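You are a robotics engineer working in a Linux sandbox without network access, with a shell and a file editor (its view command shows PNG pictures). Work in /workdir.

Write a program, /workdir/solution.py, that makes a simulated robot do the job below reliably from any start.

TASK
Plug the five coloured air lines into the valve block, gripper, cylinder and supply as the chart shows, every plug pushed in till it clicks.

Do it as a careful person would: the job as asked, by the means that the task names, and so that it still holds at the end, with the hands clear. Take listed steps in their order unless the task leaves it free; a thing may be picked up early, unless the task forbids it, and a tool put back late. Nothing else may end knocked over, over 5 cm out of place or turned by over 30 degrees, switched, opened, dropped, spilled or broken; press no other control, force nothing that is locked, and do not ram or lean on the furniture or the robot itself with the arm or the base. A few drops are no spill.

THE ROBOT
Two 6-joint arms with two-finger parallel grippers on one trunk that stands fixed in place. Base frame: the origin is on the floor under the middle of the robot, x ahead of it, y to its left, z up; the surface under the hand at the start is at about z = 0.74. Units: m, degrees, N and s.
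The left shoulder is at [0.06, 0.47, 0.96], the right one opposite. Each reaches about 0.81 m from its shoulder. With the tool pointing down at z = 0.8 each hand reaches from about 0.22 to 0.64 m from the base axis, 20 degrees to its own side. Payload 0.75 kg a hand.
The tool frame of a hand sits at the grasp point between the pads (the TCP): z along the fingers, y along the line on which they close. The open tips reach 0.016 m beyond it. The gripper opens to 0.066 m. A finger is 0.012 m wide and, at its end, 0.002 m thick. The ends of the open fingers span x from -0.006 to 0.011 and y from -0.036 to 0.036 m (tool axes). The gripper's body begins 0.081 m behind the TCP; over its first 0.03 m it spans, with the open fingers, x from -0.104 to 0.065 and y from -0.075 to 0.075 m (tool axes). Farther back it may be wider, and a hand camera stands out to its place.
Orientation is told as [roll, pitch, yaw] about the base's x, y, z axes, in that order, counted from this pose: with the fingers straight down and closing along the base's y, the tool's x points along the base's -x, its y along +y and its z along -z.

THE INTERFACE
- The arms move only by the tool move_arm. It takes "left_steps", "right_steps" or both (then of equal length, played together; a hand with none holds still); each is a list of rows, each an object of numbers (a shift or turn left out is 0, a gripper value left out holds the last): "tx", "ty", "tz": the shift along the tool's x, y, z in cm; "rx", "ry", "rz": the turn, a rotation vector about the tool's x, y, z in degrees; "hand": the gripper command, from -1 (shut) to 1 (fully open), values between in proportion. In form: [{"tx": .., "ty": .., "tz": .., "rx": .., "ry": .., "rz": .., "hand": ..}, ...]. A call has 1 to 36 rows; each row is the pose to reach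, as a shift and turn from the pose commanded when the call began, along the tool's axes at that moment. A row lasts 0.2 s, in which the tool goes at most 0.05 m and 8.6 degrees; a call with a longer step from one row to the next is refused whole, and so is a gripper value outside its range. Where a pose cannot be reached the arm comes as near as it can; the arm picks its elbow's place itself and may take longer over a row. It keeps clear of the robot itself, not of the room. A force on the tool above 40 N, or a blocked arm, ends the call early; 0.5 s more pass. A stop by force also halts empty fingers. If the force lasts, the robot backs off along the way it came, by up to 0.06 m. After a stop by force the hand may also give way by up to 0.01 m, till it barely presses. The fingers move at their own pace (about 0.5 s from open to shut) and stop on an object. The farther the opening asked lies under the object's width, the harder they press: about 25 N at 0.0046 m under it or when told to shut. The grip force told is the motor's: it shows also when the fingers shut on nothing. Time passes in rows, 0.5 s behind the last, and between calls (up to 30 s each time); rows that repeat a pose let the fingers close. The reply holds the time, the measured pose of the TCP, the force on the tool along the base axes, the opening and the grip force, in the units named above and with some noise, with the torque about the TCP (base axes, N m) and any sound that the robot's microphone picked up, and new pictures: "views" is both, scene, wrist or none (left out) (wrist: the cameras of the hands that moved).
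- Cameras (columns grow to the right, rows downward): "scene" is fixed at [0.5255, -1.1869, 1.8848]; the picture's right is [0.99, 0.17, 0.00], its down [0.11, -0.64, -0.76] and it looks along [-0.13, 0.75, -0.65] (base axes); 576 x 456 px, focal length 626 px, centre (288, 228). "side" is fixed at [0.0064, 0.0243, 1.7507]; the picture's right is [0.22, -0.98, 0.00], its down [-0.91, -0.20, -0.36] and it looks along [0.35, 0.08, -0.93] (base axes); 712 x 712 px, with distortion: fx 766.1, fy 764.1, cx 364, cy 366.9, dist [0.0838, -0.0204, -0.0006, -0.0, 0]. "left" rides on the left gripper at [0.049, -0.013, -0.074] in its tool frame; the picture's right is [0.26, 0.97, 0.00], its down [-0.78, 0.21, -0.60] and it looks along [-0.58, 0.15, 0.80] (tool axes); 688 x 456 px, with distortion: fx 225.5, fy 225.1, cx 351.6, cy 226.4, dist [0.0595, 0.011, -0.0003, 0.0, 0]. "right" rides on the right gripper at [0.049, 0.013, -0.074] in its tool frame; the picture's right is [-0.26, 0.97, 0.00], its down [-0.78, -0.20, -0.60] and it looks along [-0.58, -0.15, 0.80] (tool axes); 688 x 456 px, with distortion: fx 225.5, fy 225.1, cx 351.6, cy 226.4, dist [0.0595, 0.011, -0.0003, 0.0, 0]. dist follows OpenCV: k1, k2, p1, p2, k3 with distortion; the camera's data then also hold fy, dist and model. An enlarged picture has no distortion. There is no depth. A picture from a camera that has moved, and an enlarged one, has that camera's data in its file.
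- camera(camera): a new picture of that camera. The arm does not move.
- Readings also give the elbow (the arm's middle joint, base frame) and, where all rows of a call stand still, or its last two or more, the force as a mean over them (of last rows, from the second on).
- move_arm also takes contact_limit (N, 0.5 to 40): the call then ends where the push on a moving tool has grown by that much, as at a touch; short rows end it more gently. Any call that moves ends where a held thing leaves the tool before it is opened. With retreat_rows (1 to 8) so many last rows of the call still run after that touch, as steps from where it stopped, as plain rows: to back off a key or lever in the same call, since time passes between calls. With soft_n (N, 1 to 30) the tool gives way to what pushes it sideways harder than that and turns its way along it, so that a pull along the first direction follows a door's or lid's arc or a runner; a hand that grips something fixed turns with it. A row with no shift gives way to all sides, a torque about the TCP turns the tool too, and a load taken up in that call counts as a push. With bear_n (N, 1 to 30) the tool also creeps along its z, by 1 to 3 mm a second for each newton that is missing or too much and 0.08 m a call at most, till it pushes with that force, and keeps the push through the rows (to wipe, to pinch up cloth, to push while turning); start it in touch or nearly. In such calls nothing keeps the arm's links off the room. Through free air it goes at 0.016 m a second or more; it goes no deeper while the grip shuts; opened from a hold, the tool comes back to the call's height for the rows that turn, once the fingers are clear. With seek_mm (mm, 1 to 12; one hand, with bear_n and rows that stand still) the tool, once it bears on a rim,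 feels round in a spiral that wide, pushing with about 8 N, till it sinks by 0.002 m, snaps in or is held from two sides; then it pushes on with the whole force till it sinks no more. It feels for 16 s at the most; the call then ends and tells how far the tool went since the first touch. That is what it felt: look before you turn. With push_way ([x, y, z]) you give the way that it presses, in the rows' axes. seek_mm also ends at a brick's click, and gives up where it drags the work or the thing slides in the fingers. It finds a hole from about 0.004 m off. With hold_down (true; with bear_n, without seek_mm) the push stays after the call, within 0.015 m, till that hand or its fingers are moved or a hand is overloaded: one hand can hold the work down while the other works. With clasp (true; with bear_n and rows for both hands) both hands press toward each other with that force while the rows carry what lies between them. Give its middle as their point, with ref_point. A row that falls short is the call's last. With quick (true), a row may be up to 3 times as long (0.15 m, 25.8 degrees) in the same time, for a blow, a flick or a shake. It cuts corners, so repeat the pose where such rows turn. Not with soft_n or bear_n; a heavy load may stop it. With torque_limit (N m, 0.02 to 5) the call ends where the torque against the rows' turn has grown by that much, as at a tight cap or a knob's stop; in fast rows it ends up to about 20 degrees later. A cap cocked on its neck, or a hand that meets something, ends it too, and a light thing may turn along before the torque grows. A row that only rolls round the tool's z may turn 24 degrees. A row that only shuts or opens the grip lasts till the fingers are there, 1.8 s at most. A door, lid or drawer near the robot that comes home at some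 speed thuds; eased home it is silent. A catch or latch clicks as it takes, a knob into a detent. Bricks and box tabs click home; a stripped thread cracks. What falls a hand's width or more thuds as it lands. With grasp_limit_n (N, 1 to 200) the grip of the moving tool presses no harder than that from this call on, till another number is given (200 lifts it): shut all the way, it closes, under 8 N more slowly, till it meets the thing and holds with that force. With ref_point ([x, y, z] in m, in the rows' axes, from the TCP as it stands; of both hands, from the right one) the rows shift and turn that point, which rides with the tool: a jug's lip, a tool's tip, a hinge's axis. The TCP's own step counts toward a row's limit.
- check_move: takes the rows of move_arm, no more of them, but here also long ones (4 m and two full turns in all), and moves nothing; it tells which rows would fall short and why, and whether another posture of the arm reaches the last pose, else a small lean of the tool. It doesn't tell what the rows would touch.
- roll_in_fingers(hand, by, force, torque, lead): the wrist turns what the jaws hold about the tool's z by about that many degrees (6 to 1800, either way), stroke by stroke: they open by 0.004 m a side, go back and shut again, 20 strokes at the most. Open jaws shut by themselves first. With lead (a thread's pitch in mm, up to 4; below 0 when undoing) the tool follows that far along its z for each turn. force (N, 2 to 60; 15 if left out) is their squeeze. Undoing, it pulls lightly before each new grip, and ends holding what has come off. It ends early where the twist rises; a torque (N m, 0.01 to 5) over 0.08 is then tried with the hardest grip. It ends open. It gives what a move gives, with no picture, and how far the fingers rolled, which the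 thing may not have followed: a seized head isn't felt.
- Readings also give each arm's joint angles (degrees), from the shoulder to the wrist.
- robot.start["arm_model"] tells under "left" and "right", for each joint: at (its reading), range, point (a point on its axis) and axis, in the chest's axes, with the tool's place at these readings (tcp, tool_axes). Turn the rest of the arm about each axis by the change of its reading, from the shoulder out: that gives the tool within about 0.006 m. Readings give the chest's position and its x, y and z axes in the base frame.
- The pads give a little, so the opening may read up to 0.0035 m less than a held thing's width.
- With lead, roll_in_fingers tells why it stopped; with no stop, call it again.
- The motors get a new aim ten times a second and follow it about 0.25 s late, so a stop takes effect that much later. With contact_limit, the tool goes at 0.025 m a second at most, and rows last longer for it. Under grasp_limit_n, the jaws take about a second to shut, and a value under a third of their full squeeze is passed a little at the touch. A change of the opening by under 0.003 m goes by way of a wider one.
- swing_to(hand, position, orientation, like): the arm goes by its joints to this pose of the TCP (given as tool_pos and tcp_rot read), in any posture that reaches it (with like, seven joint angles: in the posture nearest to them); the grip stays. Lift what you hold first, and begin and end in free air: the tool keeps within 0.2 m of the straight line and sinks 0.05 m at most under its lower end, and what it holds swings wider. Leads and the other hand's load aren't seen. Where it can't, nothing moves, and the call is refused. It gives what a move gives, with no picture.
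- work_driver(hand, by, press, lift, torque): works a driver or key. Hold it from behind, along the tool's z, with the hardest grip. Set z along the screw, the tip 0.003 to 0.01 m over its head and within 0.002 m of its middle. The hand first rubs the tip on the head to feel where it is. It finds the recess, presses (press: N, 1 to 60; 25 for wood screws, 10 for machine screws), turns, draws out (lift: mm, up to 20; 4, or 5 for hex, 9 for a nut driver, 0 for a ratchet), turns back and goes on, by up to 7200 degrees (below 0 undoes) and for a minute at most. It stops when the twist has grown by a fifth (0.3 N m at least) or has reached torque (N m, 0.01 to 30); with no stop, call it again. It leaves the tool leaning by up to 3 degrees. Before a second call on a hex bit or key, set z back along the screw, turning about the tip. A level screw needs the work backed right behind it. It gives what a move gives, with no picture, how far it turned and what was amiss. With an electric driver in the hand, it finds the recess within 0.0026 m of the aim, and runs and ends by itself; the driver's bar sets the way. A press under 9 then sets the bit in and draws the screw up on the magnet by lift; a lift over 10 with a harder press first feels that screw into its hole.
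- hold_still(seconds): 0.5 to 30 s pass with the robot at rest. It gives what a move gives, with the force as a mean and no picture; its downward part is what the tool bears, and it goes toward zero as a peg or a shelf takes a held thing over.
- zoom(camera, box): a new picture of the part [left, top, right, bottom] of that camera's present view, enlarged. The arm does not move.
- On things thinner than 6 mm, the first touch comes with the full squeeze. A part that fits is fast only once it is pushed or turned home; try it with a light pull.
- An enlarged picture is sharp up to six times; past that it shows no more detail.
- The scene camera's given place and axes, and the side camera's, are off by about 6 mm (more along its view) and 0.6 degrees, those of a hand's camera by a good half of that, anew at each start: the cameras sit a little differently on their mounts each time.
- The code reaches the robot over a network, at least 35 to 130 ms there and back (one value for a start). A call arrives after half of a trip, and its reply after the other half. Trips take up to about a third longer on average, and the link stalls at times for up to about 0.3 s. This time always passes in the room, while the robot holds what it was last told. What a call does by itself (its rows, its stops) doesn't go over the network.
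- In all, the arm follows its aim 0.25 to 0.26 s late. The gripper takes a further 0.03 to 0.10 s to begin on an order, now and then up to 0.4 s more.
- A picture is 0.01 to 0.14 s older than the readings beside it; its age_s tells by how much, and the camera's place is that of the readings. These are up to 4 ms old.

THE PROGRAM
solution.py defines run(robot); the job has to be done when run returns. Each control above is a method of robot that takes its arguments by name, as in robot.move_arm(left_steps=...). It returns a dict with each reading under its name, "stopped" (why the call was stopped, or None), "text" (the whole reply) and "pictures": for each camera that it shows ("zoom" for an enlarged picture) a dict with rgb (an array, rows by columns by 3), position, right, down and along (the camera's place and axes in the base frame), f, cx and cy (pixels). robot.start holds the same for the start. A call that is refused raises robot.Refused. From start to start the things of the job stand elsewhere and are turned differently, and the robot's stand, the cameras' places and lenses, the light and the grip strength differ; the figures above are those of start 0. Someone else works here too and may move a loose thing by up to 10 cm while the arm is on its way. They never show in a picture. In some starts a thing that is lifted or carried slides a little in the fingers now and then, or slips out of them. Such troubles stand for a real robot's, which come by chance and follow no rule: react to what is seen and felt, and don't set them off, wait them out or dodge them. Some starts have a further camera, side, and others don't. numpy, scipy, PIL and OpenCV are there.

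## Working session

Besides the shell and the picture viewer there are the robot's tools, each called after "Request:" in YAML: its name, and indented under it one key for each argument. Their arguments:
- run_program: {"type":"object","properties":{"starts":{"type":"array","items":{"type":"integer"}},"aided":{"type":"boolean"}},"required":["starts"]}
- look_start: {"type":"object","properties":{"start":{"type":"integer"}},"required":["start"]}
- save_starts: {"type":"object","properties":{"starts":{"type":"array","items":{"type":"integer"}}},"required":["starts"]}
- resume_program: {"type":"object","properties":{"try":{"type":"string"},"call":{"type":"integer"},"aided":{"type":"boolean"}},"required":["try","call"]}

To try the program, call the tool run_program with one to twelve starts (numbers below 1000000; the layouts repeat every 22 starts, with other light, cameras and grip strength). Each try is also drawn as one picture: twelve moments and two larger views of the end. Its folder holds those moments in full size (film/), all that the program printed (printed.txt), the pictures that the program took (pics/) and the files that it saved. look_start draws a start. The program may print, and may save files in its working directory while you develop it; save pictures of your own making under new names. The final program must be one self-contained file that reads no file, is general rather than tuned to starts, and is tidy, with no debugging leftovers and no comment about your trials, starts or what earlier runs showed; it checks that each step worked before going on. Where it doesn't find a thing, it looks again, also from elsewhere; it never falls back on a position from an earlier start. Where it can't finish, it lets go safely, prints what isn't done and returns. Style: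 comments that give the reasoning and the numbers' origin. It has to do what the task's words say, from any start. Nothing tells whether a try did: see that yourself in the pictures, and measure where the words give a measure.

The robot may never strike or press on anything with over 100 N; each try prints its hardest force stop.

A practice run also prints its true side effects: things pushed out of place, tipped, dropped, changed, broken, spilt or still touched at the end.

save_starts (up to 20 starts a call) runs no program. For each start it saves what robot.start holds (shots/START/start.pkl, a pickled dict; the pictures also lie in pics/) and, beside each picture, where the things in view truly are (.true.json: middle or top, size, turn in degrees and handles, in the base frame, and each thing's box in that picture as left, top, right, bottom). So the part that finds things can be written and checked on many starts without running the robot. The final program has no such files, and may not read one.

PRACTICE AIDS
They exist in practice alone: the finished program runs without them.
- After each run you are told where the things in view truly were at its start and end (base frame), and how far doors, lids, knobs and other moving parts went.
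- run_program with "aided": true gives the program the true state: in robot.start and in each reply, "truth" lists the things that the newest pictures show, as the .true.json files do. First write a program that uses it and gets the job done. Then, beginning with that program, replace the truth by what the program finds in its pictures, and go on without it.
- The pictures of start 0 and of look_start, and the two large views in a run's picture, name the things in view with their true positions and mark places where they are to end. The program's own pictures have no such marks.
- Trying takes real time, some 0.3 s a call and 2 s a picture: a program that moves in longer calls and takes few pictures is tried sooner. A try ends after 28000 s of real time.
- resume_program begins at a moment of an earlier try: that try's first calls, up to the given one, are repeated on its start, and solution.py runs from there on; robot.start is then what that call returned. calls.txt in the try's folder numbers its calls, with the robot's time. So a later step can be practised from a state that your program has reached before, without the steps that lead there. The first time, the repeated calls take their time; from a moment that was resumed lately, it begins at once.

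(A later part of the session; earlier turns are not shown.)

Request:
run_program:
  starts: [0,1,2,3,4,6,7,11]
  aided: true

```text
start 0: the program ran to its end; ended at 1496 s after 1032 calls; force stops 4, the hardest at 41 N; side effects: none; picture: runs/014_start0/film.png
truly, at the start (base frame, m): red air line middle [0.243, 0.086, 0.743]; red hose plug middle [0.259, 0.322, 0.747], turned -13.0 degrees; red hose plug middle [0.227, -0.151, 0.747], turned -12.0 degrees; blue air line middle [0.32, 0.213, 0.743]; blue hose plug middle [0.339, 0.45, 0.747], turned -12.0 degrees; blue hose plug middle [0.301, -0.023, 0.747], turned -13.0 degrees; yellow air line middle [0.411, 0.201, 0.743]; yellow hose plug middle [0.373, 0.436, 0.747], turned 4.0 degrees; yellow hose plug middle [0.45, -0.033, 0.747], turned 5.0 degrees; black air line middle [0.441, 0.01, 0.743]; black hose plug middle [0.451, 0.247, 0.747], turned -6.0 degrees; black hose plug middle [0.424, -0.227, 0.747], turned -11.0 degrees; green air line middle [0.468, 0.162, 0.743]; green hose plug middle [0.442, 0.397, 0.747], turned -3.0 degrees; green hose plug middle [0.494, -0.074, 0.747], turned -2.0 degrees; air line chart middle [0.706, 0.021, 0.873], turned -91.0 degrees
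truly, at the end (base frame, m): red air line middle [0.299, 0.111, 0.741]; red hose plug middle [0.489, 0.058, 0.78], turned 53.0 degrees; red hose plug middle [0.175, 0.111, 0.611], turned 119.0 degrees; blue air line middle [0.37, 0.209, 0.758]; blue hose plug middle [0.488, 0.268, 0.779], turned 5.0 degrees; blue hose plug middle [0.489, 0.184, 0.78], turned 108.0 degrees; yellow air line middle [0.39, 0.238, 0.757]; yellow hose plug middle [0.489, 0.39, 0.779], turned -33.0 degrees; yellow hose plug middle [0.488, 0.1, 0.78], turned -68.0 degrees; black air line middle [0.4, -0.018, 0.757]; black hose plug middle [0.489, 0.017, 0.779], turned 66.0 degrees; black hose plug middle [0.489, -0.095, 0.779], turned -126.0 degrees; green air line middle [0.449, 0.172, 0.761]; green hose plug middle [0.489, 0.312, 0.78], turned -3.0 degrees; green hose plug middle [0.489, 0.142, 0.78], turned -104.0 degrees; model forearm middle [0.441, -0.494, 0.922], turned to 120.0 degrees (shut 0.0, open 120.0)
truly, parts that move: model forearm turns from 0 (shut) to 120 (open) degrees: 120 at the start, 120 to 120 on the way, 120 at the end; model arm flange turns from -30 (shut) to 150 (open) degrees: 0 at the start, 0 to 0 on the way, 0 at the end
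Trying again, as the fingers did not close on the blue plug alone.
Trying again, as the green plug is not where it was seen.
Trying again, as the green plug is not where it was seen.
Trying again, as the yellow plug does not show in the fingers as it should.
Trying again, as the fingers did not close on the red plug alone.
Trying again, as the fingers did not close on the red plug alone.
Trying again, as the red hose is not where it was seen.
Trying again, as the fingers did not close on the red plug alone.
Trying again, as the fingers did not close on the blue plug alone.
Trying again, as the fingers did not close on the red plug alone.
Trying again, as the fingers did not close on the red plug alone.
Trying again, as the fingers did not close on the red plug alone.
Trying again, as the fingers did not close on the red hose alone.
Trying again, as the fingers did not close on the red hose alone.
Trying again, as the fingers did not close on the red hose alone.
Trying again, as the fingers did not close on the red plug alone.
Trying again, as the red plug is not where it was seen.
Trying again, as the fingers did not close on the red plug alone.
Trying again, as the fingers did not close on the red plug alone.
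Trying again, as the red plug is not where it was seen.
Trying again, as the red plug is not where it was seen.
Trying again, as the red plug is not where it was seen.
Trying again, as the fingers did not close on the red hose alone.
Trying again, as the fingers did not close on the red hose alone.
Trying again, as the fingers did not close on the red hose alone.
Trying again, as the fingers did not close on the red hose alone.
Trying again, as the red hose is not where it was seen.
Not done: red in PULL.

start 1: the program ran to its end; ended at 1543 s after 1109 calls; force stops 3, the hardest at 40 N; side effects: none; picture: runs/014_start1/film.png
truly, at the start (base frame, m): red air line middle [0.251, -0.168, 0.743]; red hose plug middle [0.267, 0.069, 0.747], turned -13.0 degrees; red hose plug middle [0.235, -0.404, 0.747], turned -12.0 degrees; blue air line middle [0.435, 0.01, 0.743]; blue hose plug middle [0.387, 0.242, 0.747], turned 4.0 degrees; blue hose plug middle [0.495, -0.219, 0.747], turned -67.0 degrees; yellow air line middle [0.333, -0.172, 0.743]; yellow hose plug middle [0.341, 0.065, 0.747], turned -11.0 degrees; yellow hose plug middle [0.324, -0.409, 0.747], turned -10.0 degrees; black air line middle [0.475, -0.183, 0.743]; black hose plug middle [0.479, 0.054, 0.747], turned -9.0 degrees; black hose plug middle [0.472, -0.42, 0.747], turned -6.0 degrees; green air line middle [0.383, -0.085, 0.743]; green hose plug middle [0.382, 0.152, 0.747], turned -8.0 degrees; green hose plug middle [0.385, -0.322, 0.747], turned -7.0 degrees; finger tip middle [0.337, 0.415, 0.749], turned -100.0 degrees
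truly, at the end (base frame, m): red air line middle [0.295, -0.043, 0.742]; red hose plug middle [0.489, -0.142, 0.78], turned -74.0 degrees; red hose plug middle [0.169, 0.011, 0.609], turned 165.0 degrees; blue air line middle [0.37, 0.019, 0.757]; blue hose plug middle [0.489, 0.068, 0.78], turned 23.0 degrees; blue hose plug middle [0.489, -0.016, 0.779], turned -128.0 degrees; yellow air line middle [0.393, 0.036, 0.765]; yellow hose plug middle [0.489, 0.19, 0.779], turned 10.0 degrees; yellow hose plug middle [0.489, -0.1, 0.78], turned 135.0 degrees; black air line middle [0.42, -0.198, 0.757]; black hose plug middle [0.489, -0.184, 0.779], turned 87.0 degrees; black hose plug middle [0.489, -0.295, 0.779], turned 115.0 degrees; green air line middle [0.371, 0.016, 0.757]; green hose plug middle [0.489, 0.112, 0.78], turned -15.0 degrees; green hose plug middle [0.489, -0.058, 0.779], turned 95.0 degrees; red thumb nut middle [0.272, 0.44, 0.747], turned -90.0 degrees
Trying again, as the fingers did not close on the red plug alone.
Trying again, as the fingers did not close on the red plug alone.
Trying again, as the fingers did not close on the red hose alone.
Trying again, as the arm was stopped: stopped in row 2 (left hand): the force on the tool passed its limit at 40 N (the readings are from after the stop); the commanded pose is now the measured one.
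Trying again, as the arm was stopped: stopped in row 2 (left hand): the force on the tool passed its limit at 40 N (the readings are from after the stop); the commanded pose is now the measured one.
Trying again, as the fingers did not close on the yellow hose alone.
Trying again, as the fingers did not close on the red plug alone.
Trying again, as the fingers did not close on the red plug alone.
Trying again, as the fingers did not close on the red plug alone.
Trying again, as the fingers did not close on the red plug alone.
Trying again, as the fingers did not close on the red plug alone.
Trying again, as the fingers did not close on the red plug alone.
Trying again, as the fingers did not close on the red plug alone.
Trying again, as the fingers did not close on the red plug alone.
Trying again, as the fingers did not close on the red plug alone.
Trying again, as the fingers did not close on the red plug alone.
Trying again, as the fingers did not close on the red plug alone.
Trying again, as the fingers did not close on the red plug alone.
Trying again, as the fingers did not close on the red plug alone.
Trying again, as the fingers did not close on the red plug alone.
Trying again, as the fingers did not close on the red plug alone.
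Trying again, as the fingers did not close on the red hose alone.
Trying again, as the fingers did not close on the red hose alone.
Trying again, as the fingers did not close on the red hose alone.
Trying again, as the fingers did not close on the red hose alone.
Trying again, as the red hose is not where it was seen.
Trying again, as the red hose is not where it was seen.
Not done: red in PULL.

start 2: the program ran to its end; ended at 1465 s after 1070 calls; force stops 24, the hardest at 57 N; side effects: none; picture: runs/014_start2/film.png
truly, at the start (base frame, m): red air line middle [0.318, -0.027, 0.743]; red hose plug middle [0.312, 0.211, 0.747], turned -5.0 degrees; red hose plug middle [0.327, -0.264, 0.747], turned 1.0 degrees; blue air line middle [0.277, 0.036, 0.743]; blue hose plug middle [0.272, 0.273, 0.747], turned -7.0 degrees; blue hose plug middle [0.281, -0.202, 0.747], turned -7.0 degrees; yellow air line middle [0.404, 0.04, 0.744]; yellow hose plug middle [0.456, 0.27, 0.747], turned -6.0 degrees; yellow hose plug middle [0.332, -0.185, 0.747], turned 168.0 degrees; black air line middle [0.379, 0.018, 0.743]; black hose plug middle [0.356, 0.254, 0.747], turned -8.0 degrees; black hose plug middle [0.398, -0.217, 0.747], turned -14.0 degrees; green air line middle [0.409, 0.148, 0.744]; green hose plug middle [0.398, 0.382, 0.747], turned -19.0 degrees; green hose plug middle [0.446, -0.085, 0.747], turned -3.0 degrees; air line chart middle [0.71, 0.091, 0.873], turned -84.0 degrees
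truly, at the end (base frame, m): red air line middle [0.375, -0.085, 0.759]; red hose plug middle [0.489, 0.009, 0.78], turned 95.0 degrees; red hose plug middle [0.488, -0.204, 0.779], turned -172.0 degrees; blue air line middle [0.409, 0.107, 0.771]; blue hose plug middle [0.489, 0.218, 0.78], turned 123.0 degrees; blue hose plug middle [0.488, 0.133, 0.78], turned -103.0 degrees; yellow air line middle [0.39, 0.185, 0.757]; yellow hose plug middle [0.489, 0.34, 0.78], turned -90.0 degrees; yellow hose plug middle [0.489, 0.05, 0.779], turned -91.0 degrees; black air line middle [0.374, -0.112, 0.756]; black hose plug middle [0.489, -0.034, 0.779], turned 73.0 degrees; black hose plug middle [0.489, -0.145, 0.78], turned -176.0 degrees; green air line middle [0.315, 0.19, 0.751]; green hose plug middle [0.487, 0.262, 0.78], turned 28.0 degrees; green hose plug middle [0.366, 0.13, 0.748], turned -75.0 degrees; model forearm middle [0.442, -0.544, 0.922], turned to 120.0 degrees (shut 0.0, open 120.0)
truly, parts that move: model arm flange turns from -30 (shut) to 150 (open) degrees: 0 at the start, 0 to 0 on the way, 0 at the end; model forearm turns from 0 (shut) to 120 (open) degrees: 120 at the start, 120 to 120 on the way, 120 at the end
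 pose is now the measured one.
Trying again, as the arm was stopped: stopped in row 2 (left hand): the force on the tool passed its limit at 41 N (the readings are from after the stop); the commanded pose is now the measured one.
Trying again, as the arm was stopped: stopped in row 2 (left hand): the force on the tool passed its limit at 40 N (the readings are from after the stop); the commanded pose is now the measured one.
Trying again, as the arm was stopped: stopped in row 2 (left hand): the force on the tool passed its limit at 40 N (the readings are from after the stop); the commanded pose is now the measured one.
Trying again, as the fingers did not close on the yellow hose alone.
Trying again, as the fingers did not close on the green hose alone.
Trying again, as the green hose is not where it was seen.
Trying again, as the arm was stopped: stopped in row 2 (left hand): the force on the tool passed its limit at 47 N (the readings are from after the stop); the commanded pose is now the measured one.
Trying again, as the arm was stopped: stopped in row 2 (left hand): the force on the tool passed its limit at 40 N (the readings are from after the stop); the commanded pose is now the measured one.
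Trying again, as the arm was stopped: stopped in row 2 (left hand): the force on the tool passed its limit at 40 N (the readings are from after the stop); the commanded pose is now the measured one.
Trying again, as the arm was stopped: stopped in row 2 (left hand): the force on the tool passed its limit at 44 N (the readings are from after the stop); the commanded pose is now the measured one.
Trying again, as the fingers did not close on the green hose alone.
Trying again, as the fingers did not close on the green hose alone.
Trying again, as the arm was stopped: stopped in row 2 (left hand): the force on the tool passed its limit at 42 N (the readings are from after the stop); the commanded pose is now the measured one.
Trying again, as the arm was stopped: stopped in row 2 (left hand): the force on the tool passed its limit at 45 N (the readings are from after the stop); the commanded pose is now the measured one.
Trying again, as the green hose is not where it was seen.
Trying again, as the arm was stopped: stopped in row 2 (left hand): the force on the tool passed its limit at 43 N (the readings are from after the stop); the commanded pose is now the measured one.
Trying again, as the fingers did not close on the green hose alone.
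Not done: green in B.

start 3: the program ran to its end; ended at 890 s after 673 calls; force stops 5, the hardest at 40 N; side effects: none; picture: runs/014_start3/film.png
truly, at the start (base frame, m): red air line middle [0.278, -0.1, 0.743]; red hose plug middle [0.279, 0.137, 0.747], turned -9.0 degrees; red hose plug middle [0.277, -0.337, 0.747], turned -9.0 degrees; blue air line middle [0.339, -0.076, 0.743]; blue hose plug middle [0.339, 0.162, 0.747], turned -8.0 degrees; blue hose plug middle [0.338, -0.313, 0.747], turned -8.0 degrees; yellow air line middle [0.45, 0.044, 0.744]; yellow hose plug middle [0.406, 0.277, 0.747], turned 0.0 degrees; yellow hose plug middle [0.509, -0.186, 0.747], turned -69.0 degrees; black air line middle [0.445, -0.115, 0.743]; black hose plug middle [0.495, 0.111, 0.747], turned -9.0 degrees; black hose plug middle [0.402, -0.343, 0.747], turned -15.0 degrees; green air line middle [0.487, -0.146, 0.744]; green hose plug middle [0.45, 0.069, 0.747], turned -54.0 degrees; green hose plug middle [0.487, -0.377, 0.747], turned 3.0 degrees; model forearm middle [0.491, -0.694, 0.922], turned to 120.0 degrees (shut 0.0, open 120.0)
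truly, at the end (base frame, m): red air line middle [0.425, -0.242, 0.757]; red hose plug middle [0.539, -0.142, 0.779], turned -9.0 degrees; red hose plug middle [0.539, -0.355, 0.779], turned 169.0 degrees; blue air line middle [0.421, 0.055, 0.76]; blue hose plug middle [0.539, 0.068, 0.78], turned -89.0 degrees; blue hose plug middle [0.539, -0.015, 0.78], turned -101.0 degrees; yellow air line middle [0.471, 0.018, 0.758]; yellow hose plug middle [0.539, 0.19, 0.78], turned -35.0 degrees; yellow hose plug middle [0.538, -0.1, 0.779], turned 103.0 degrees; black air line middle [0.481, -0.157, 0.767]; black hose plug middle [0.539, -0.183, 0.78], turned 87.0 degrees; black hose plug middle [0.537, -0.293, 0.78], turned 91.0 degrees; green air line middle [0.426, 0.029, 0.76]; green hose plug middle [0.538, 0.112, 0.78], turned -92.0 degrees; green hose plug middle [0.539, -0.059, 0.781], turned -88.0 degrees; red thumb nut middle [0.322, 0.44, 0.747], turned -90.0 degrees
truly, parts that move: model forearm turns from 0 (shut) to 120 (open) degrees: 120 at the start, 120 to 120 on the way, 120 at the end
Trying again, as the black plug is not where it was seen.
Trying again, as the fingers did not close on the red plug alone.
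Trying again, as the arm was stopped: stopped in row 2 (left hand): the force on the tool passed its limit at 40 N (the readings are from after the stop); the commanded pose is now the measured one.
Trying again, as the green plug is not where it was seen.
Trying again, as the green plug is not where it was seen.
Trying again, as the arm was stopped: stopped in row 2 (left hand): the force on the tool passed its limit at 40 N (the readings are from after the stop); the commanded pose is now the measured one.
Trying again, as the fingers did not close on the green hose alone.
All ten plugs have clicked in and show in their ports.

start 4: the program ran to its end; ended at 635 s after 447 calls; force stops 1, the hardest at 40 N; side effects: none; picture: runs/014_start4/film.png
truly, at the start (base frame, m): red air line middle [0.304, -0.003, 0.743]; red hose plug middle [0.298, 0.234, 0.747], turned -7.0 degrees; red hose plug middle [0.309, -0.24, 0.747], turned -7.0 degrees; blue air line middle [0.345, 0.032, 0.743]; blue hose plug middle [0.347, 0.27, 0.747], turned -8.0 degrees; blue hose plug middle [0.342, -0.205, 0.747], turned -9.0 degrees; yellow air line middle [0.502, 0.141, 0.743]; yellow hose plug middle [0.523, 0.378, 0.747], turned -14.0 degrees; yellow hose plug middle [0.48, -0.095, 0.747], turned -13.0 degrees; black air line middle [0.504, -0.09, 0.743]; black hose plug middle [0.522, 0.146, 0.747], turned -12.0 degrees; black hose plug middle [0.486, -0.327, 0.747], turned -12.0 degrees; green air line middle [0.451, 0.047, 0.743]; green hose plug middle [0.468, 0.284, 0.747], turned -12.0 degrees; green hose plug middle [0.435, -0.189, 0.747], turned -12.0 degrees
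truly, at the end (base frame, m): red air line middle [0.457, -0.096, 0.765]; red hose plug middle [0.537, -0.041, 0.78], turned 92.0 degrees; red hose plug middle [0.539, -0.255, 0.78], turned 104.0 degrees; blue air line middle [0.421, 0.121, 0.758]; blue hose plug middle [0.539, 0.168, 0.78], turned 2.0 degrees; blue hose plug middle [0.538, 0.083, 0.78], turned -89.0 degrees; yellow air line middle [0.45, 0.124, 0.758]; yellow hose plug middle [0.539, 0.29, 0.78], turned -51.0 degrees; yellow hose plug middle [0.538, 0.0, 0.778], turned -91.0 degrees; black air line middle [0.442, -0.087, 0.756]; black hose plug middle [0.538, -0.083, 0.779], turned -88.0 degrees; black hose plug middle [0.539, -0.195, 0.78], turned 126.0 degrees; green air line middle [0.421, 0.119, 0.758]; green hose plug middle [0.539, 0.212, 0.78], turned 87.0 degrees; green hose plug middle [0.539, 0.042, 0.78], turned 89.0 degrees; model forearm middle [0.491, -0.594, 0.922], turned to 120.0 degrees (shut 0.0, open 120.0)
truly, parts that move: model forearm turns from 0 (shut) to 120 (open) degrees: 120 at the start, 120 to 120 on the way, 120 at the end
Trying again, as the fingers did not close on the black plug alone.
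Trying again, as the green plug did not click into B.
All ten plugs have clicked in and show in their ports.

start 6: the program ran to its end; ended at 544 s after 410 calls; force stops 0; side effects: none; picture: runs/014_start6/film.png
truly, at the start (base frame, m): red air line middle [0.287, -0.083, 0.743]; red hose plug middle [0.292, 0.154, 0.747], turned -8.0 degrees; red hose plug middle [0.281, -0.32, 0.747], turned -8.0 degrees; blue air line middle [0.311, 0.027, 0.743]; blue hose plug middle [0.325, 0.264, 0.747], turned -10.0 degrees; blue hose plug middle [0.297, -0.21, 0.747], turned -10.0 degrees; yellow air line middle [0.465, 0.089, 0.743]; yellow hose plug middle [0.423, 0.323, 0.747], turned 1.0 degrees; yellow hose plug middle [0.506, -0.144, 0.747], turned 2.0 degrees; black air line middle [0.437, -0.099, 0.743]; black hose plug middle [0.408, 0.136, 0.747], turned -1.0 degrees; black hose plug middle [0.466, -0.335, 0.747], turned -1.0 degrees; green air line middle [0.523, -0.031, 0.743]; green hose plug middle [0.529, 0.206, 0.747], turned -9.0 degrees; green hose plug middle [0.518, -0.268, 0.747], turned -9.0 degrees; model finger middle [0.405, -0.5, 0.769], turned -90.0 degrees
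truly, at the end (base frame, m): red air line middle [0.424, -0.146, 0.76]; red hose plug middle [0.539, -0.042, 0.78], turned 88.0 degrees; red hose plug middle [0.539, -0.255, 0.78], turned 176.0 degrees; blue air line middle [0.418, 0.136, 0.759]; blue hose plug middle [0.539, 0.168, 0.78], turned 24.0 degrees; blue hose plug middle [0.539, 0.084, 0.779], turned 154.0 degrees; yellow air line middle [0.438, 0.143, 0.757]; yellow hose plug middle [0.538, 0.29, 0.78], turned -7.0 degrees; yellow hose plug middle [0.539, 0.001, 0.779], turned -97.0 degrees; black air line middle [0.419, -0.137, 0.757]; black hose plug middle [0.539, -0.084, 0.779], turned 89.0 degrees; black hose plug middle [0.539, -0.195, 0.78], turned 120.0 degrees; green air line middle [0.421, 0.131, 0.756]; green hose plug middle [0.539, 0.212, 0.779], turned 88.0 degrees; green hose plug middle [0.539, 0.042, 0.779], turned 92.0 degrees; model forearm middle [0.492, -0.594, 0.922], turned to 120.0 degrees (shut 0.0, open 120.0)
truly, parts that move: model forearm turns from 0 (shut) to 120 (open) degrees: 120 at the start, 120 to 120 on the way, 120 at the end
All ten plugs have clicked in and show in their ports.

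start 7: the program ran to its end; ended at 538 s after 407 calls; force stops 1, the hardest at 40 N; side effects: none; picture: runs/014_start7/film.png
truly, at the start (base frame, m): red air line middle [0.279, -0.186, 0.744]; red hose plug middle [0.318, 0.047, 0.747], turned -18.0 degrees; red hose plug middle [0.248, -0.421, 0.747], turned -12.0 degrees; blue air line middle [0.281, -0.12, 0.743]; blue hose plug middle [0.29, 0.11, 0.747], turned -25.0 degrees; blue hose plug middle [0.298, -0.354, 0.747], turned -10.0 degrees; yellow air line middle [0.325, -0.018, 0.743]; yellow hose plug middle [0.334, 0.219, 0.747], turned -11.0 degrees; yellow hose plug middle [0.315, -0.255, 0.747], turned -10.0 degrees; black air line middle [0.463, -0.096, 0.743]; black hose plug middle [0.466, 0.141, 0.747], turned -5.0 degrees; black hose plug middle [0.459, -0.334, 0.747], turned -5.0 degrees; green air line middle [0.413, 0.038, 0.743]; green hose plug middle [0.399, 0.275, 0.747], turned 2.0 degrees; green hose plug middle [0.391, -0.196, 0.747], turned -19.0 degrees; model forearm middle [0.441, -0.694, 0.922], turned to 120.0 degrees (shut 0.0, open 120.0)
truly, at the end (base frame, m): red air line middle [0.376, -0.245, 0.757]; red hose plug middle [0.489, -0.142, 0.781], turned 175.0 degrees; red hose plug middle [0.489, -0.355, 0.78], turned -159.0 degrees; blue air line middle [0.429, -0.055, 0.773]; blue hose plug middle [0.488, 0.067, 0.78], turned 94.0 degrees; blue hose plug middle [0.489, -0.016, 0.78], turned -96.0 degrees; yellow air line middle [0.389, 0.041, 0.758]; yellow hose plug middle [0.489, 0.19, 0.78], turned 12.0 degrees; yellow hose plug middle [0.489, -0.1, 0.78], turned 164.0 degrees; black air line middle [0.384, -0.197, 0.756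]; black hose plug middle [0.489, -0.184, 0.78], turned -77.0 degrees; black hose plug middle [0.489, -0.295, 0.78], turned 117.0 degrees; green air line middle [0.393, -0.018, 0.756]; green hose plug middle [0.489, 0.112, 0.779], turned 4.0 degrees; green hose plug middle [0.488, -0.058, 0.779], turned 150.0 degrees; red thumb nut middle [0.272, 0.44, 0.747], turned -90.0 degrees
truly, parts that move: model forearm turns from 0 (shut) to 120 (open) degrees: 120 at the start, 120 to 120 on the way, 120 at the end
Trying again, as the red plug did not click into C.
All ten plugs have clicked in and show in their ports.

start 11: the program ran to its end; ended at 751 s after 546 calls; force stops 5, the hardest at 47 N; side effects: none; picture: runs/014_start11/film.png
truly, at the start (base frame, m): red air line middle [0.295, -0.105, 0.743]; red hose plug middle [0.299, 0.133, 0.747], turned -10.0 degrees; red hose plug middle [0.291, -0.342, 0.747], turned -9.0 degrees; blue air line middle [0.401, 0.162, 0.743]; blue hose plug middle [0.457, 0.392, 0.747], turned -22.0 degrees; blue hose plug middle [0.345, -0.069, 0.747], turned -24.0 degrees; yellow air line middle [0.5, -0.031, 0.744]; yellow hose plug middle [0.474, 0.2, 0.747], turned -69.0 degrees; yellow hose plug middle [0.496, -0.264, 0.747], turned 4.0 degrees; black air line middle [0.471, 0.068, 0.746]; black hose plug middle [0.428, 0.301, 0.751], turned -174.0 degrees; black hose plug middle [0.542, -0.159, 0.747], turned 17.0 degrees; green air line middle [0.479, 0.047, 0.743]; green hose plug middle [0.509, 0.279, 0.747], turned -11.0 degrees; green hose plug middle [0.46, -0.187, 0.747], turned -4.0 degrees
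truly, at the end (base frame, m): red air line middle [0.435, -0.121, 0.757]; red hose plug middle [0.539, -0.042, 0.78], turned 98.0 degrees; red hose plug middle [0.538, -0.255, 0.78], turned 145.0 degrees; blue air line middle [0.442, 0.08, 0.759]; blue hose plug middle [0.539, 0.168, 0.78], turned 4.0 degrees; blue hose plug middle [0.539, 0.084, 0.78], turned -99.0 degrees; yellow air line middle [0.445, 0.12, 0.755]; yellow hose plug middle [0.539, 0.289, 0.78], turned -41.0 degrees; yellow hose plug middle [0.536, 0.0, 0.78], turned -90.0 degrees; black air line middle [0.47, -0.081, 0.764]; black hose plug middle [0.539, -0.083, 0.78], turned -109.0 degrees; black hose plug middle [0.539, -0.195, 0.78], turned 90.0 degrees; green air line middle [0.444, 0.093, 0.759]; green hose plug middle [0.539, 0.212, 0.78], turned -12.0 degrees; green hose plug middle [0.539, 0.042, 0.78], turned 100.0 degrees; model forearm middle [0.491, -0.594, 0.922], turned to 120.0 degrees (shut 0.0, open 120.0)
truly, parts that move: model forearm turns from 0 (shut) to 120 (open) degrees: 120 at the start, 120 to 120 on the way, 120 at the end
Trying again, as the black plug is not where it was seen.
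Trying again, as the arm was stopped: stopped in row 2 (left hand): the force on the tool passed its limit at 47 N (the readings are from after the stop); the commanded pose is now the measured one.
Trying again, as the arm was stopped: stopped in row 2 (left hand): the force on the tool passed its limit at 42 N (the readings are from after the stop); the commanded pose is now the measured one.
Trying again, as the arm was stopped: stopped in row 2 (left hand): the force on the tool passed its limit at 42 N (the readings are from after the stop); the commanded pose is now the measured one.
Trying again, as the arm was stopped: stopped in row 2 (left hand): the force on the tool passed its limit at 40 N (the readings are from after the stop); the commanded pose is now the measured one.
Trying again, as the arm was stopped: stopped in row 2 (left hand): the force on the tool passed its limit at 42 N (the readings are from after the stop); the commanded pose is now the measured one.
All ten plugs have clicked in and show in their ports.
```

```bash
cd /workdir; for s in 0 1 2 3 4 6 7 11; do tail -1 runs/014_start$s/log.txt; done; cat > dev/sm.sh <<'E'
#!/bin/bash
# sm.sh run : moves and what was said
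grep -E "MOVE|SAY|STOP|CRASH|calibrated|hook error" /workdir/runs/$1/log.txt | sed -E 's/stopped in row/row/; s/\(the readings.*//; s/Trying again, as //; s/ cpu.*//; s/the force on the tool passed its limit at//; s/ +/ /g' | grep -v "SAY the arm was" | cut -c1-130 | head -${2:-1000}
E
chmod +x dev/sm.sh; dev/sm.sh 014_start2 48
```

```text
[1032  1496] end; real 2640.53 cpu 113.41 MB 358 began 22:31
[1109  1543] end; real 2700.65 cpu 108.63 MB 357 began 22:31
[1070  1464] end; real 2691.88 cpu 109.45 MB 363 began 22:31
[673   890] end; real 2040.17 cpu 65.15 MB 362 began 22:31
[447   635] end; real 1609.34 cpu 46.58 MB 348 began 22:30
[410   544] end; real 1389.21 cpu 43.83 MB 361 began 22:30
[407   538] end; real 1520.93 cpu 40.83 MB 345 began 22:30
[546   750] end; real 1773.00 cpu 57.37 MB 358 began 22:30
[ 35 68] calibrated [500.1 348.6 5.9] rms 0.25 [7, 8]
[ 44 82] MOVE green plug left [-103.9 39.4] 78 t/l [20. 0.] w/a [22. -3.] -> OPEN
[ 72 118] MOVE green plug right [ -48.3 -443.6] -75 t/l [20. 10.] w/a [22. -3.] -> B
[104 158] MOVE yellow plug right [-170. -527.2] -100 t/l [ 12. -28.] w/a [22. -3.] -> P
[127 188] STOP row 1 (right hand): the arm was blocked; the commanded pose is now the measured one
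[140 199] STOP row 1 (right hand): the arm was blocked; the commanded pose is now the measured one
[163 223] MOVE yellow plug left [-13.5 18. ] 45 t/l [ 28. -20.] w/a [22. -7.] -> AIR
[168 234] STOP row 2 (left hand): 47 N 
[178 247] MOVE yellow plug left [-13.4 17.5] 45 t/l [ 28. -20.] w/a [22. -7.] -> AIR
[184 260] STOP row 2 (left hand): 40 N 
[194 274] MOVE yellow hose left [-44. -15.3] 54 t/l [ 5. -12.] w/a [14. 0.] -> [-135. -65.]
[203 288] STOP row 1 (left hand): 49 N 
[204 288] SAY the fingers did not close on the yellow hose alone.
[216 302] MOVE black plug right [-102.7 -561.8] -91 t/l [20. 0.] w/a [22. -3.] -> PUSH
[243 337] MOVE black plug left [-149.6 -85.6] 86 t/l [ 20. -10.] w/a [22. -3.] -> D
[245 344] SAY the black plug is not where it was seen.
[255 357] MOVE black plug left [-149.8 -85.7] 89 t/l [ 20. -10.] w/a [22. -3.] -> D
[258 365] SAY the black plug is not where it was seen.
[268 379] MOVE black hose right [-140. -295.] 106 t/l [ 5. -12.] w/a [14. 0.] -> [-150. -515.]
[292 411] MOVE black plug right [-146.6 -319.4] 70 t/l [20. 0.] w/a [22. -3.] -> D
[332 457] MOVE yellow hose left [-68.3 -29.7] -133 t/l [5. 0.] w/a [14. 0.] -> [-150. -80.]
[339 469] STOP row 2 (left hand): 40 N 
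[351 485] MOVE blue plug left [-228.8 -72.4] 90 t/l [20. 0.] w/a [22. -3.] -> CLOSE
[382 524] MOVE blue plug left [-223.3 -497.5] -95 t/l [28. 0.] w/a [22. -3.] -> A
[394 542] STOP row 1 (left hand): 40 N 
[395 543] SAY the fingers did not close on the blue plug alone.
[405 556] MOVE blue plug left [-223.3 -498.5] -95 t/l [28. 0.] w/a [22. -3.] -> A
[441 601] MOVE red plug right [-175.3 -603.8] -85 t/l [20. 0.] w/a [22. -3.] -> PULL
[476 642] MOVE red plug left [-207.3 -155.3] 98 t/l [ 28. -28.] w/a [22. -3.] -> C
[491 666] STOP row 3 (left hand): 57 N 
[507 690] MOVE red plug left [-161.1 -157.2] 94 t/l [ 20. -10.] w/a [22. -3.] -> C
[547 737] MOVE yellow hose left [-82.2 -41.4] -138 t/l [5. 0.] w/a [14. 0.] -> [-165. -95.]
[557 753] STOP row 1 (left hand): 40 N 
[573 774] MOVE yellow hose left [-83.2 -40.4] -135 t/l [5. 0.] w/a [14. 0.] -> [-165. -95.]
[582 789] STOP row 2 (left hand): 40 N 
[594 805] MOVE yellow hose left [-103.9 -61.2] -131 t/l [20. 12.] w/a [14. 0.] -> [-195. -110.]
[600 818] STOP row 2 (left hand): 40 N 
[610 832] MOVE yellow hose left [-152. -136.9] 70 t/l [5. 0.] w/a [14. 0.] -> [-180. -200.]
[619 845] STOP row 2 (left hand): 41 N 
[631 860] MOVE yellow hose left [-156.3 -151.4] 74 t/l [5. 0.] w/a [14. 0.] -> [-165. -230.]
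[638 872] STOP row 2 (left hand): 40 N 
[650 886] MOVE yellow hose left [-163.1 -185.5] 86 t/l [5. 0.] w/a [14. 0.] -> [-180. -260.]
[658 900] STOP row 2 (left hand): 40 N 
[668 913] MOVE yellow hose left [-160.5 -166.1] 75 t/l [5. 0.] w/a [14. 0.] -> [-195. -335.]
[677 927] STOP row 1 (left hand): 51 N 
[678 928] SAY the fingers did not close on the yellow hose alone.
[690 943] MOVE yellow hose right [-161.2 -210.6] 102 t/l [ 20. -22.] w/a [14. 0.] -> [-150. -320.]
[714 975] MOVE yellow plug left [-75.6 -47.3] 40 t/l [20. 0.] w/a [22. -3.] -> AIR
```

```bash
cd /workdir; ls; wc -l src/*.py; cat src/00_head.py src/05_job.py src/10_arm.py
```

```text
bak
dev
pics
runs
shots
solution.py
src
start0
v
   13 src/00_head.py
   12 src/05_job.py
   83 src/10_arm.py
  114 src/20_view.py
  206 src/25_hand.py
   87 src/30_ports.py
   53 src/35_calibrate.py
   67 src/40_plugs.py
   90 src/45_room.py
  134 src/50_scene.py
   83 src/55_survey.py
  236 src/60_plan.py
  149 src/70_work.py
   64 src/80_run.py
 1391 total
import copy
import functools
import itertools
import math

import cv2
import numpy as np
from scipy import ndimage, sparse
from scipy.optimize import least_squares
from scipy.sparse.csgraph import dijkstra
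from scipy.spatial import cKDTree
from scipy.spatial.transform import Rotation


# The ports in the order in which they stand, and in which the chart draws them, from left to
# right, each with its distance (m) along the row from the first; measured on the units.
PORTS = {"AIR": 0.0, "OPEN": 0.0786, "CLOSE": 0.1226, "A": 0.2076, "B": 0.2496, "P": 0.2916,
         "C": 0.3336, "D": 0.3756, "PUSH": 0.4866, "PULL": 0.5466}
ALONG = np.array(list(PORTS.values()))
# The chart's five lines.
LINES = {"yellow": ("AIR", "P"), "green": ("OPEN", "B"), "blue": ("CLOSE", "A"),
         "red": ("C", "PULL"), "black": ("D", "PUSH")}
TABLE = 0.740
PORT_Z = TABLE + 0.040
LYING_Z = TABLE + 0.007     # a plug is 14 mm across its flats
def rx(a):
    c, s = math.cos(a), math.sin(a)
    return np.array([[1, 0, 0], [0, c, -s], [0, s, c]])


def ry(a):
    c, s = math.cos(a), math.sin(a)
    return np.array([[c, 0, s], [0, 1, 0], [-s, 0, c]])


def rz(a):
    c, s = math.cos(a), math.sin(a)
    return np.array([[c, -s, 0], [s, c, 0], [0, 0, 1]])


def turn(vector):
    return cv2.Rodrigues(np.asarray(vector, float))[0]


def turn_vector(R):
    return Rotation.from_matrix(R).as_rotvec()


def unit(v):
    v = np.asarray(v, float)
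    return v / np.linalg.norm(v, axis=-1, keepdims=True)


def wrap(a):
    return (a + math.pi) % (2 * math.pi) - math.pi


DOWN = np.diag([-1.0, 1.0, -1.0])   # the tool's axes with the fingers straight down


def attitude(yaw, tilt=0.0, lean=0.0):
    """Tool axes for a plug that points along yaw: the fingers slant toward its tip by tilt,
    and the hand leans about the plug's axis, to the plug's right, by lean (radians)."""
    return rz(yaw) @ rx(lean) @ ry(-tilt) @ DOWN


class Chain:
    """Kinematics of one arm: waist, shoulder, elbow and a wrist whose three axes meet."""

    def __init__(self, model, chest):
        used = [0, 1, 3, 4, 5, 6]    # the third of the seven joints is fixed
        point = np.array(model["point"])[used]
        at = np.radians(model["at"])[used]
        mirror = np.sign(model["axis"][0][2])
        self.sign = np.array([mirror, 1, 1, mirror, 1, mirror])
        self.range = np.radians(model["range"])[used]
        self.shoulder = point[1] + chest
        upper = point[2] - point[1]
        self.upper = np.linalg.norm(upper)
        self.fore = np.linalg.norm(point[4] - point[2])
        self.hand = np.linalg.norm(np.array(model["tcp"]) - point[4])
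        out = rz(mirror * at[0]).T @ upper
        self.bend = math.atan2(out[0], out[2]) - at[1]   # the upper arm's slant at reading 0

    def forward(self, q):
        a = q * self.sign
        waist = rz(a[0])
        fore = waist @ ry(a[1] + a[2])
        R = fore @ rz(a[3]) @ ry(a[4]) @ rz(a[5])
        elbow = self.shoulder + self.upper * (waist @ ry(a[1] + self.bend))[:, 2]
        return elbow + self.fore * fore[:, 2] + self.hand * R[:, 2], R

    def stretch(self, p, R):
        """How far the wrist is from the shoulder, as a share of the straight arm."""
        return np.linalg.norm(p - self.hand * R[:, 2] - self.shoulder) / (self.upper + self.fore)

    def inverse(self, p, R):
        """Elbow-up joints for a pose; out of reach, those of the straight arm."""
        w = p - self.hand * R[:, 2] - self.shoulder
        waist = math.atan2(w[1], w[0])
        d = min(np.linalg.norm(w), self.upper + self.fore - 1e-6)
        inner = math.acos(np.clip((self.upper ** 2 + d * d - self.fore ** 2) / (2 * self.upper * d), -1, 1))
        outer = math.acos(np.clip((self.fore ** 2 + d * d - self.upper ** 2) / (2 * self.fore * d), -1, 1))
        line = math.atan2(math.hypot(w[0], w[1]), w[2])
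        shoulder, fore = line - inner - self.bend, line + outer
        M = (rz(waist) @ ry(fore)).T @ R
        return self.sign * [waist, shoulder, fore - shoulder, math.atan2(M[1, 2], M[0, 2]),
                            math.acos(np.clip(M[2, 2], -1, 1)), math.atan2(M[2, 1], -M[2, 0])]
```

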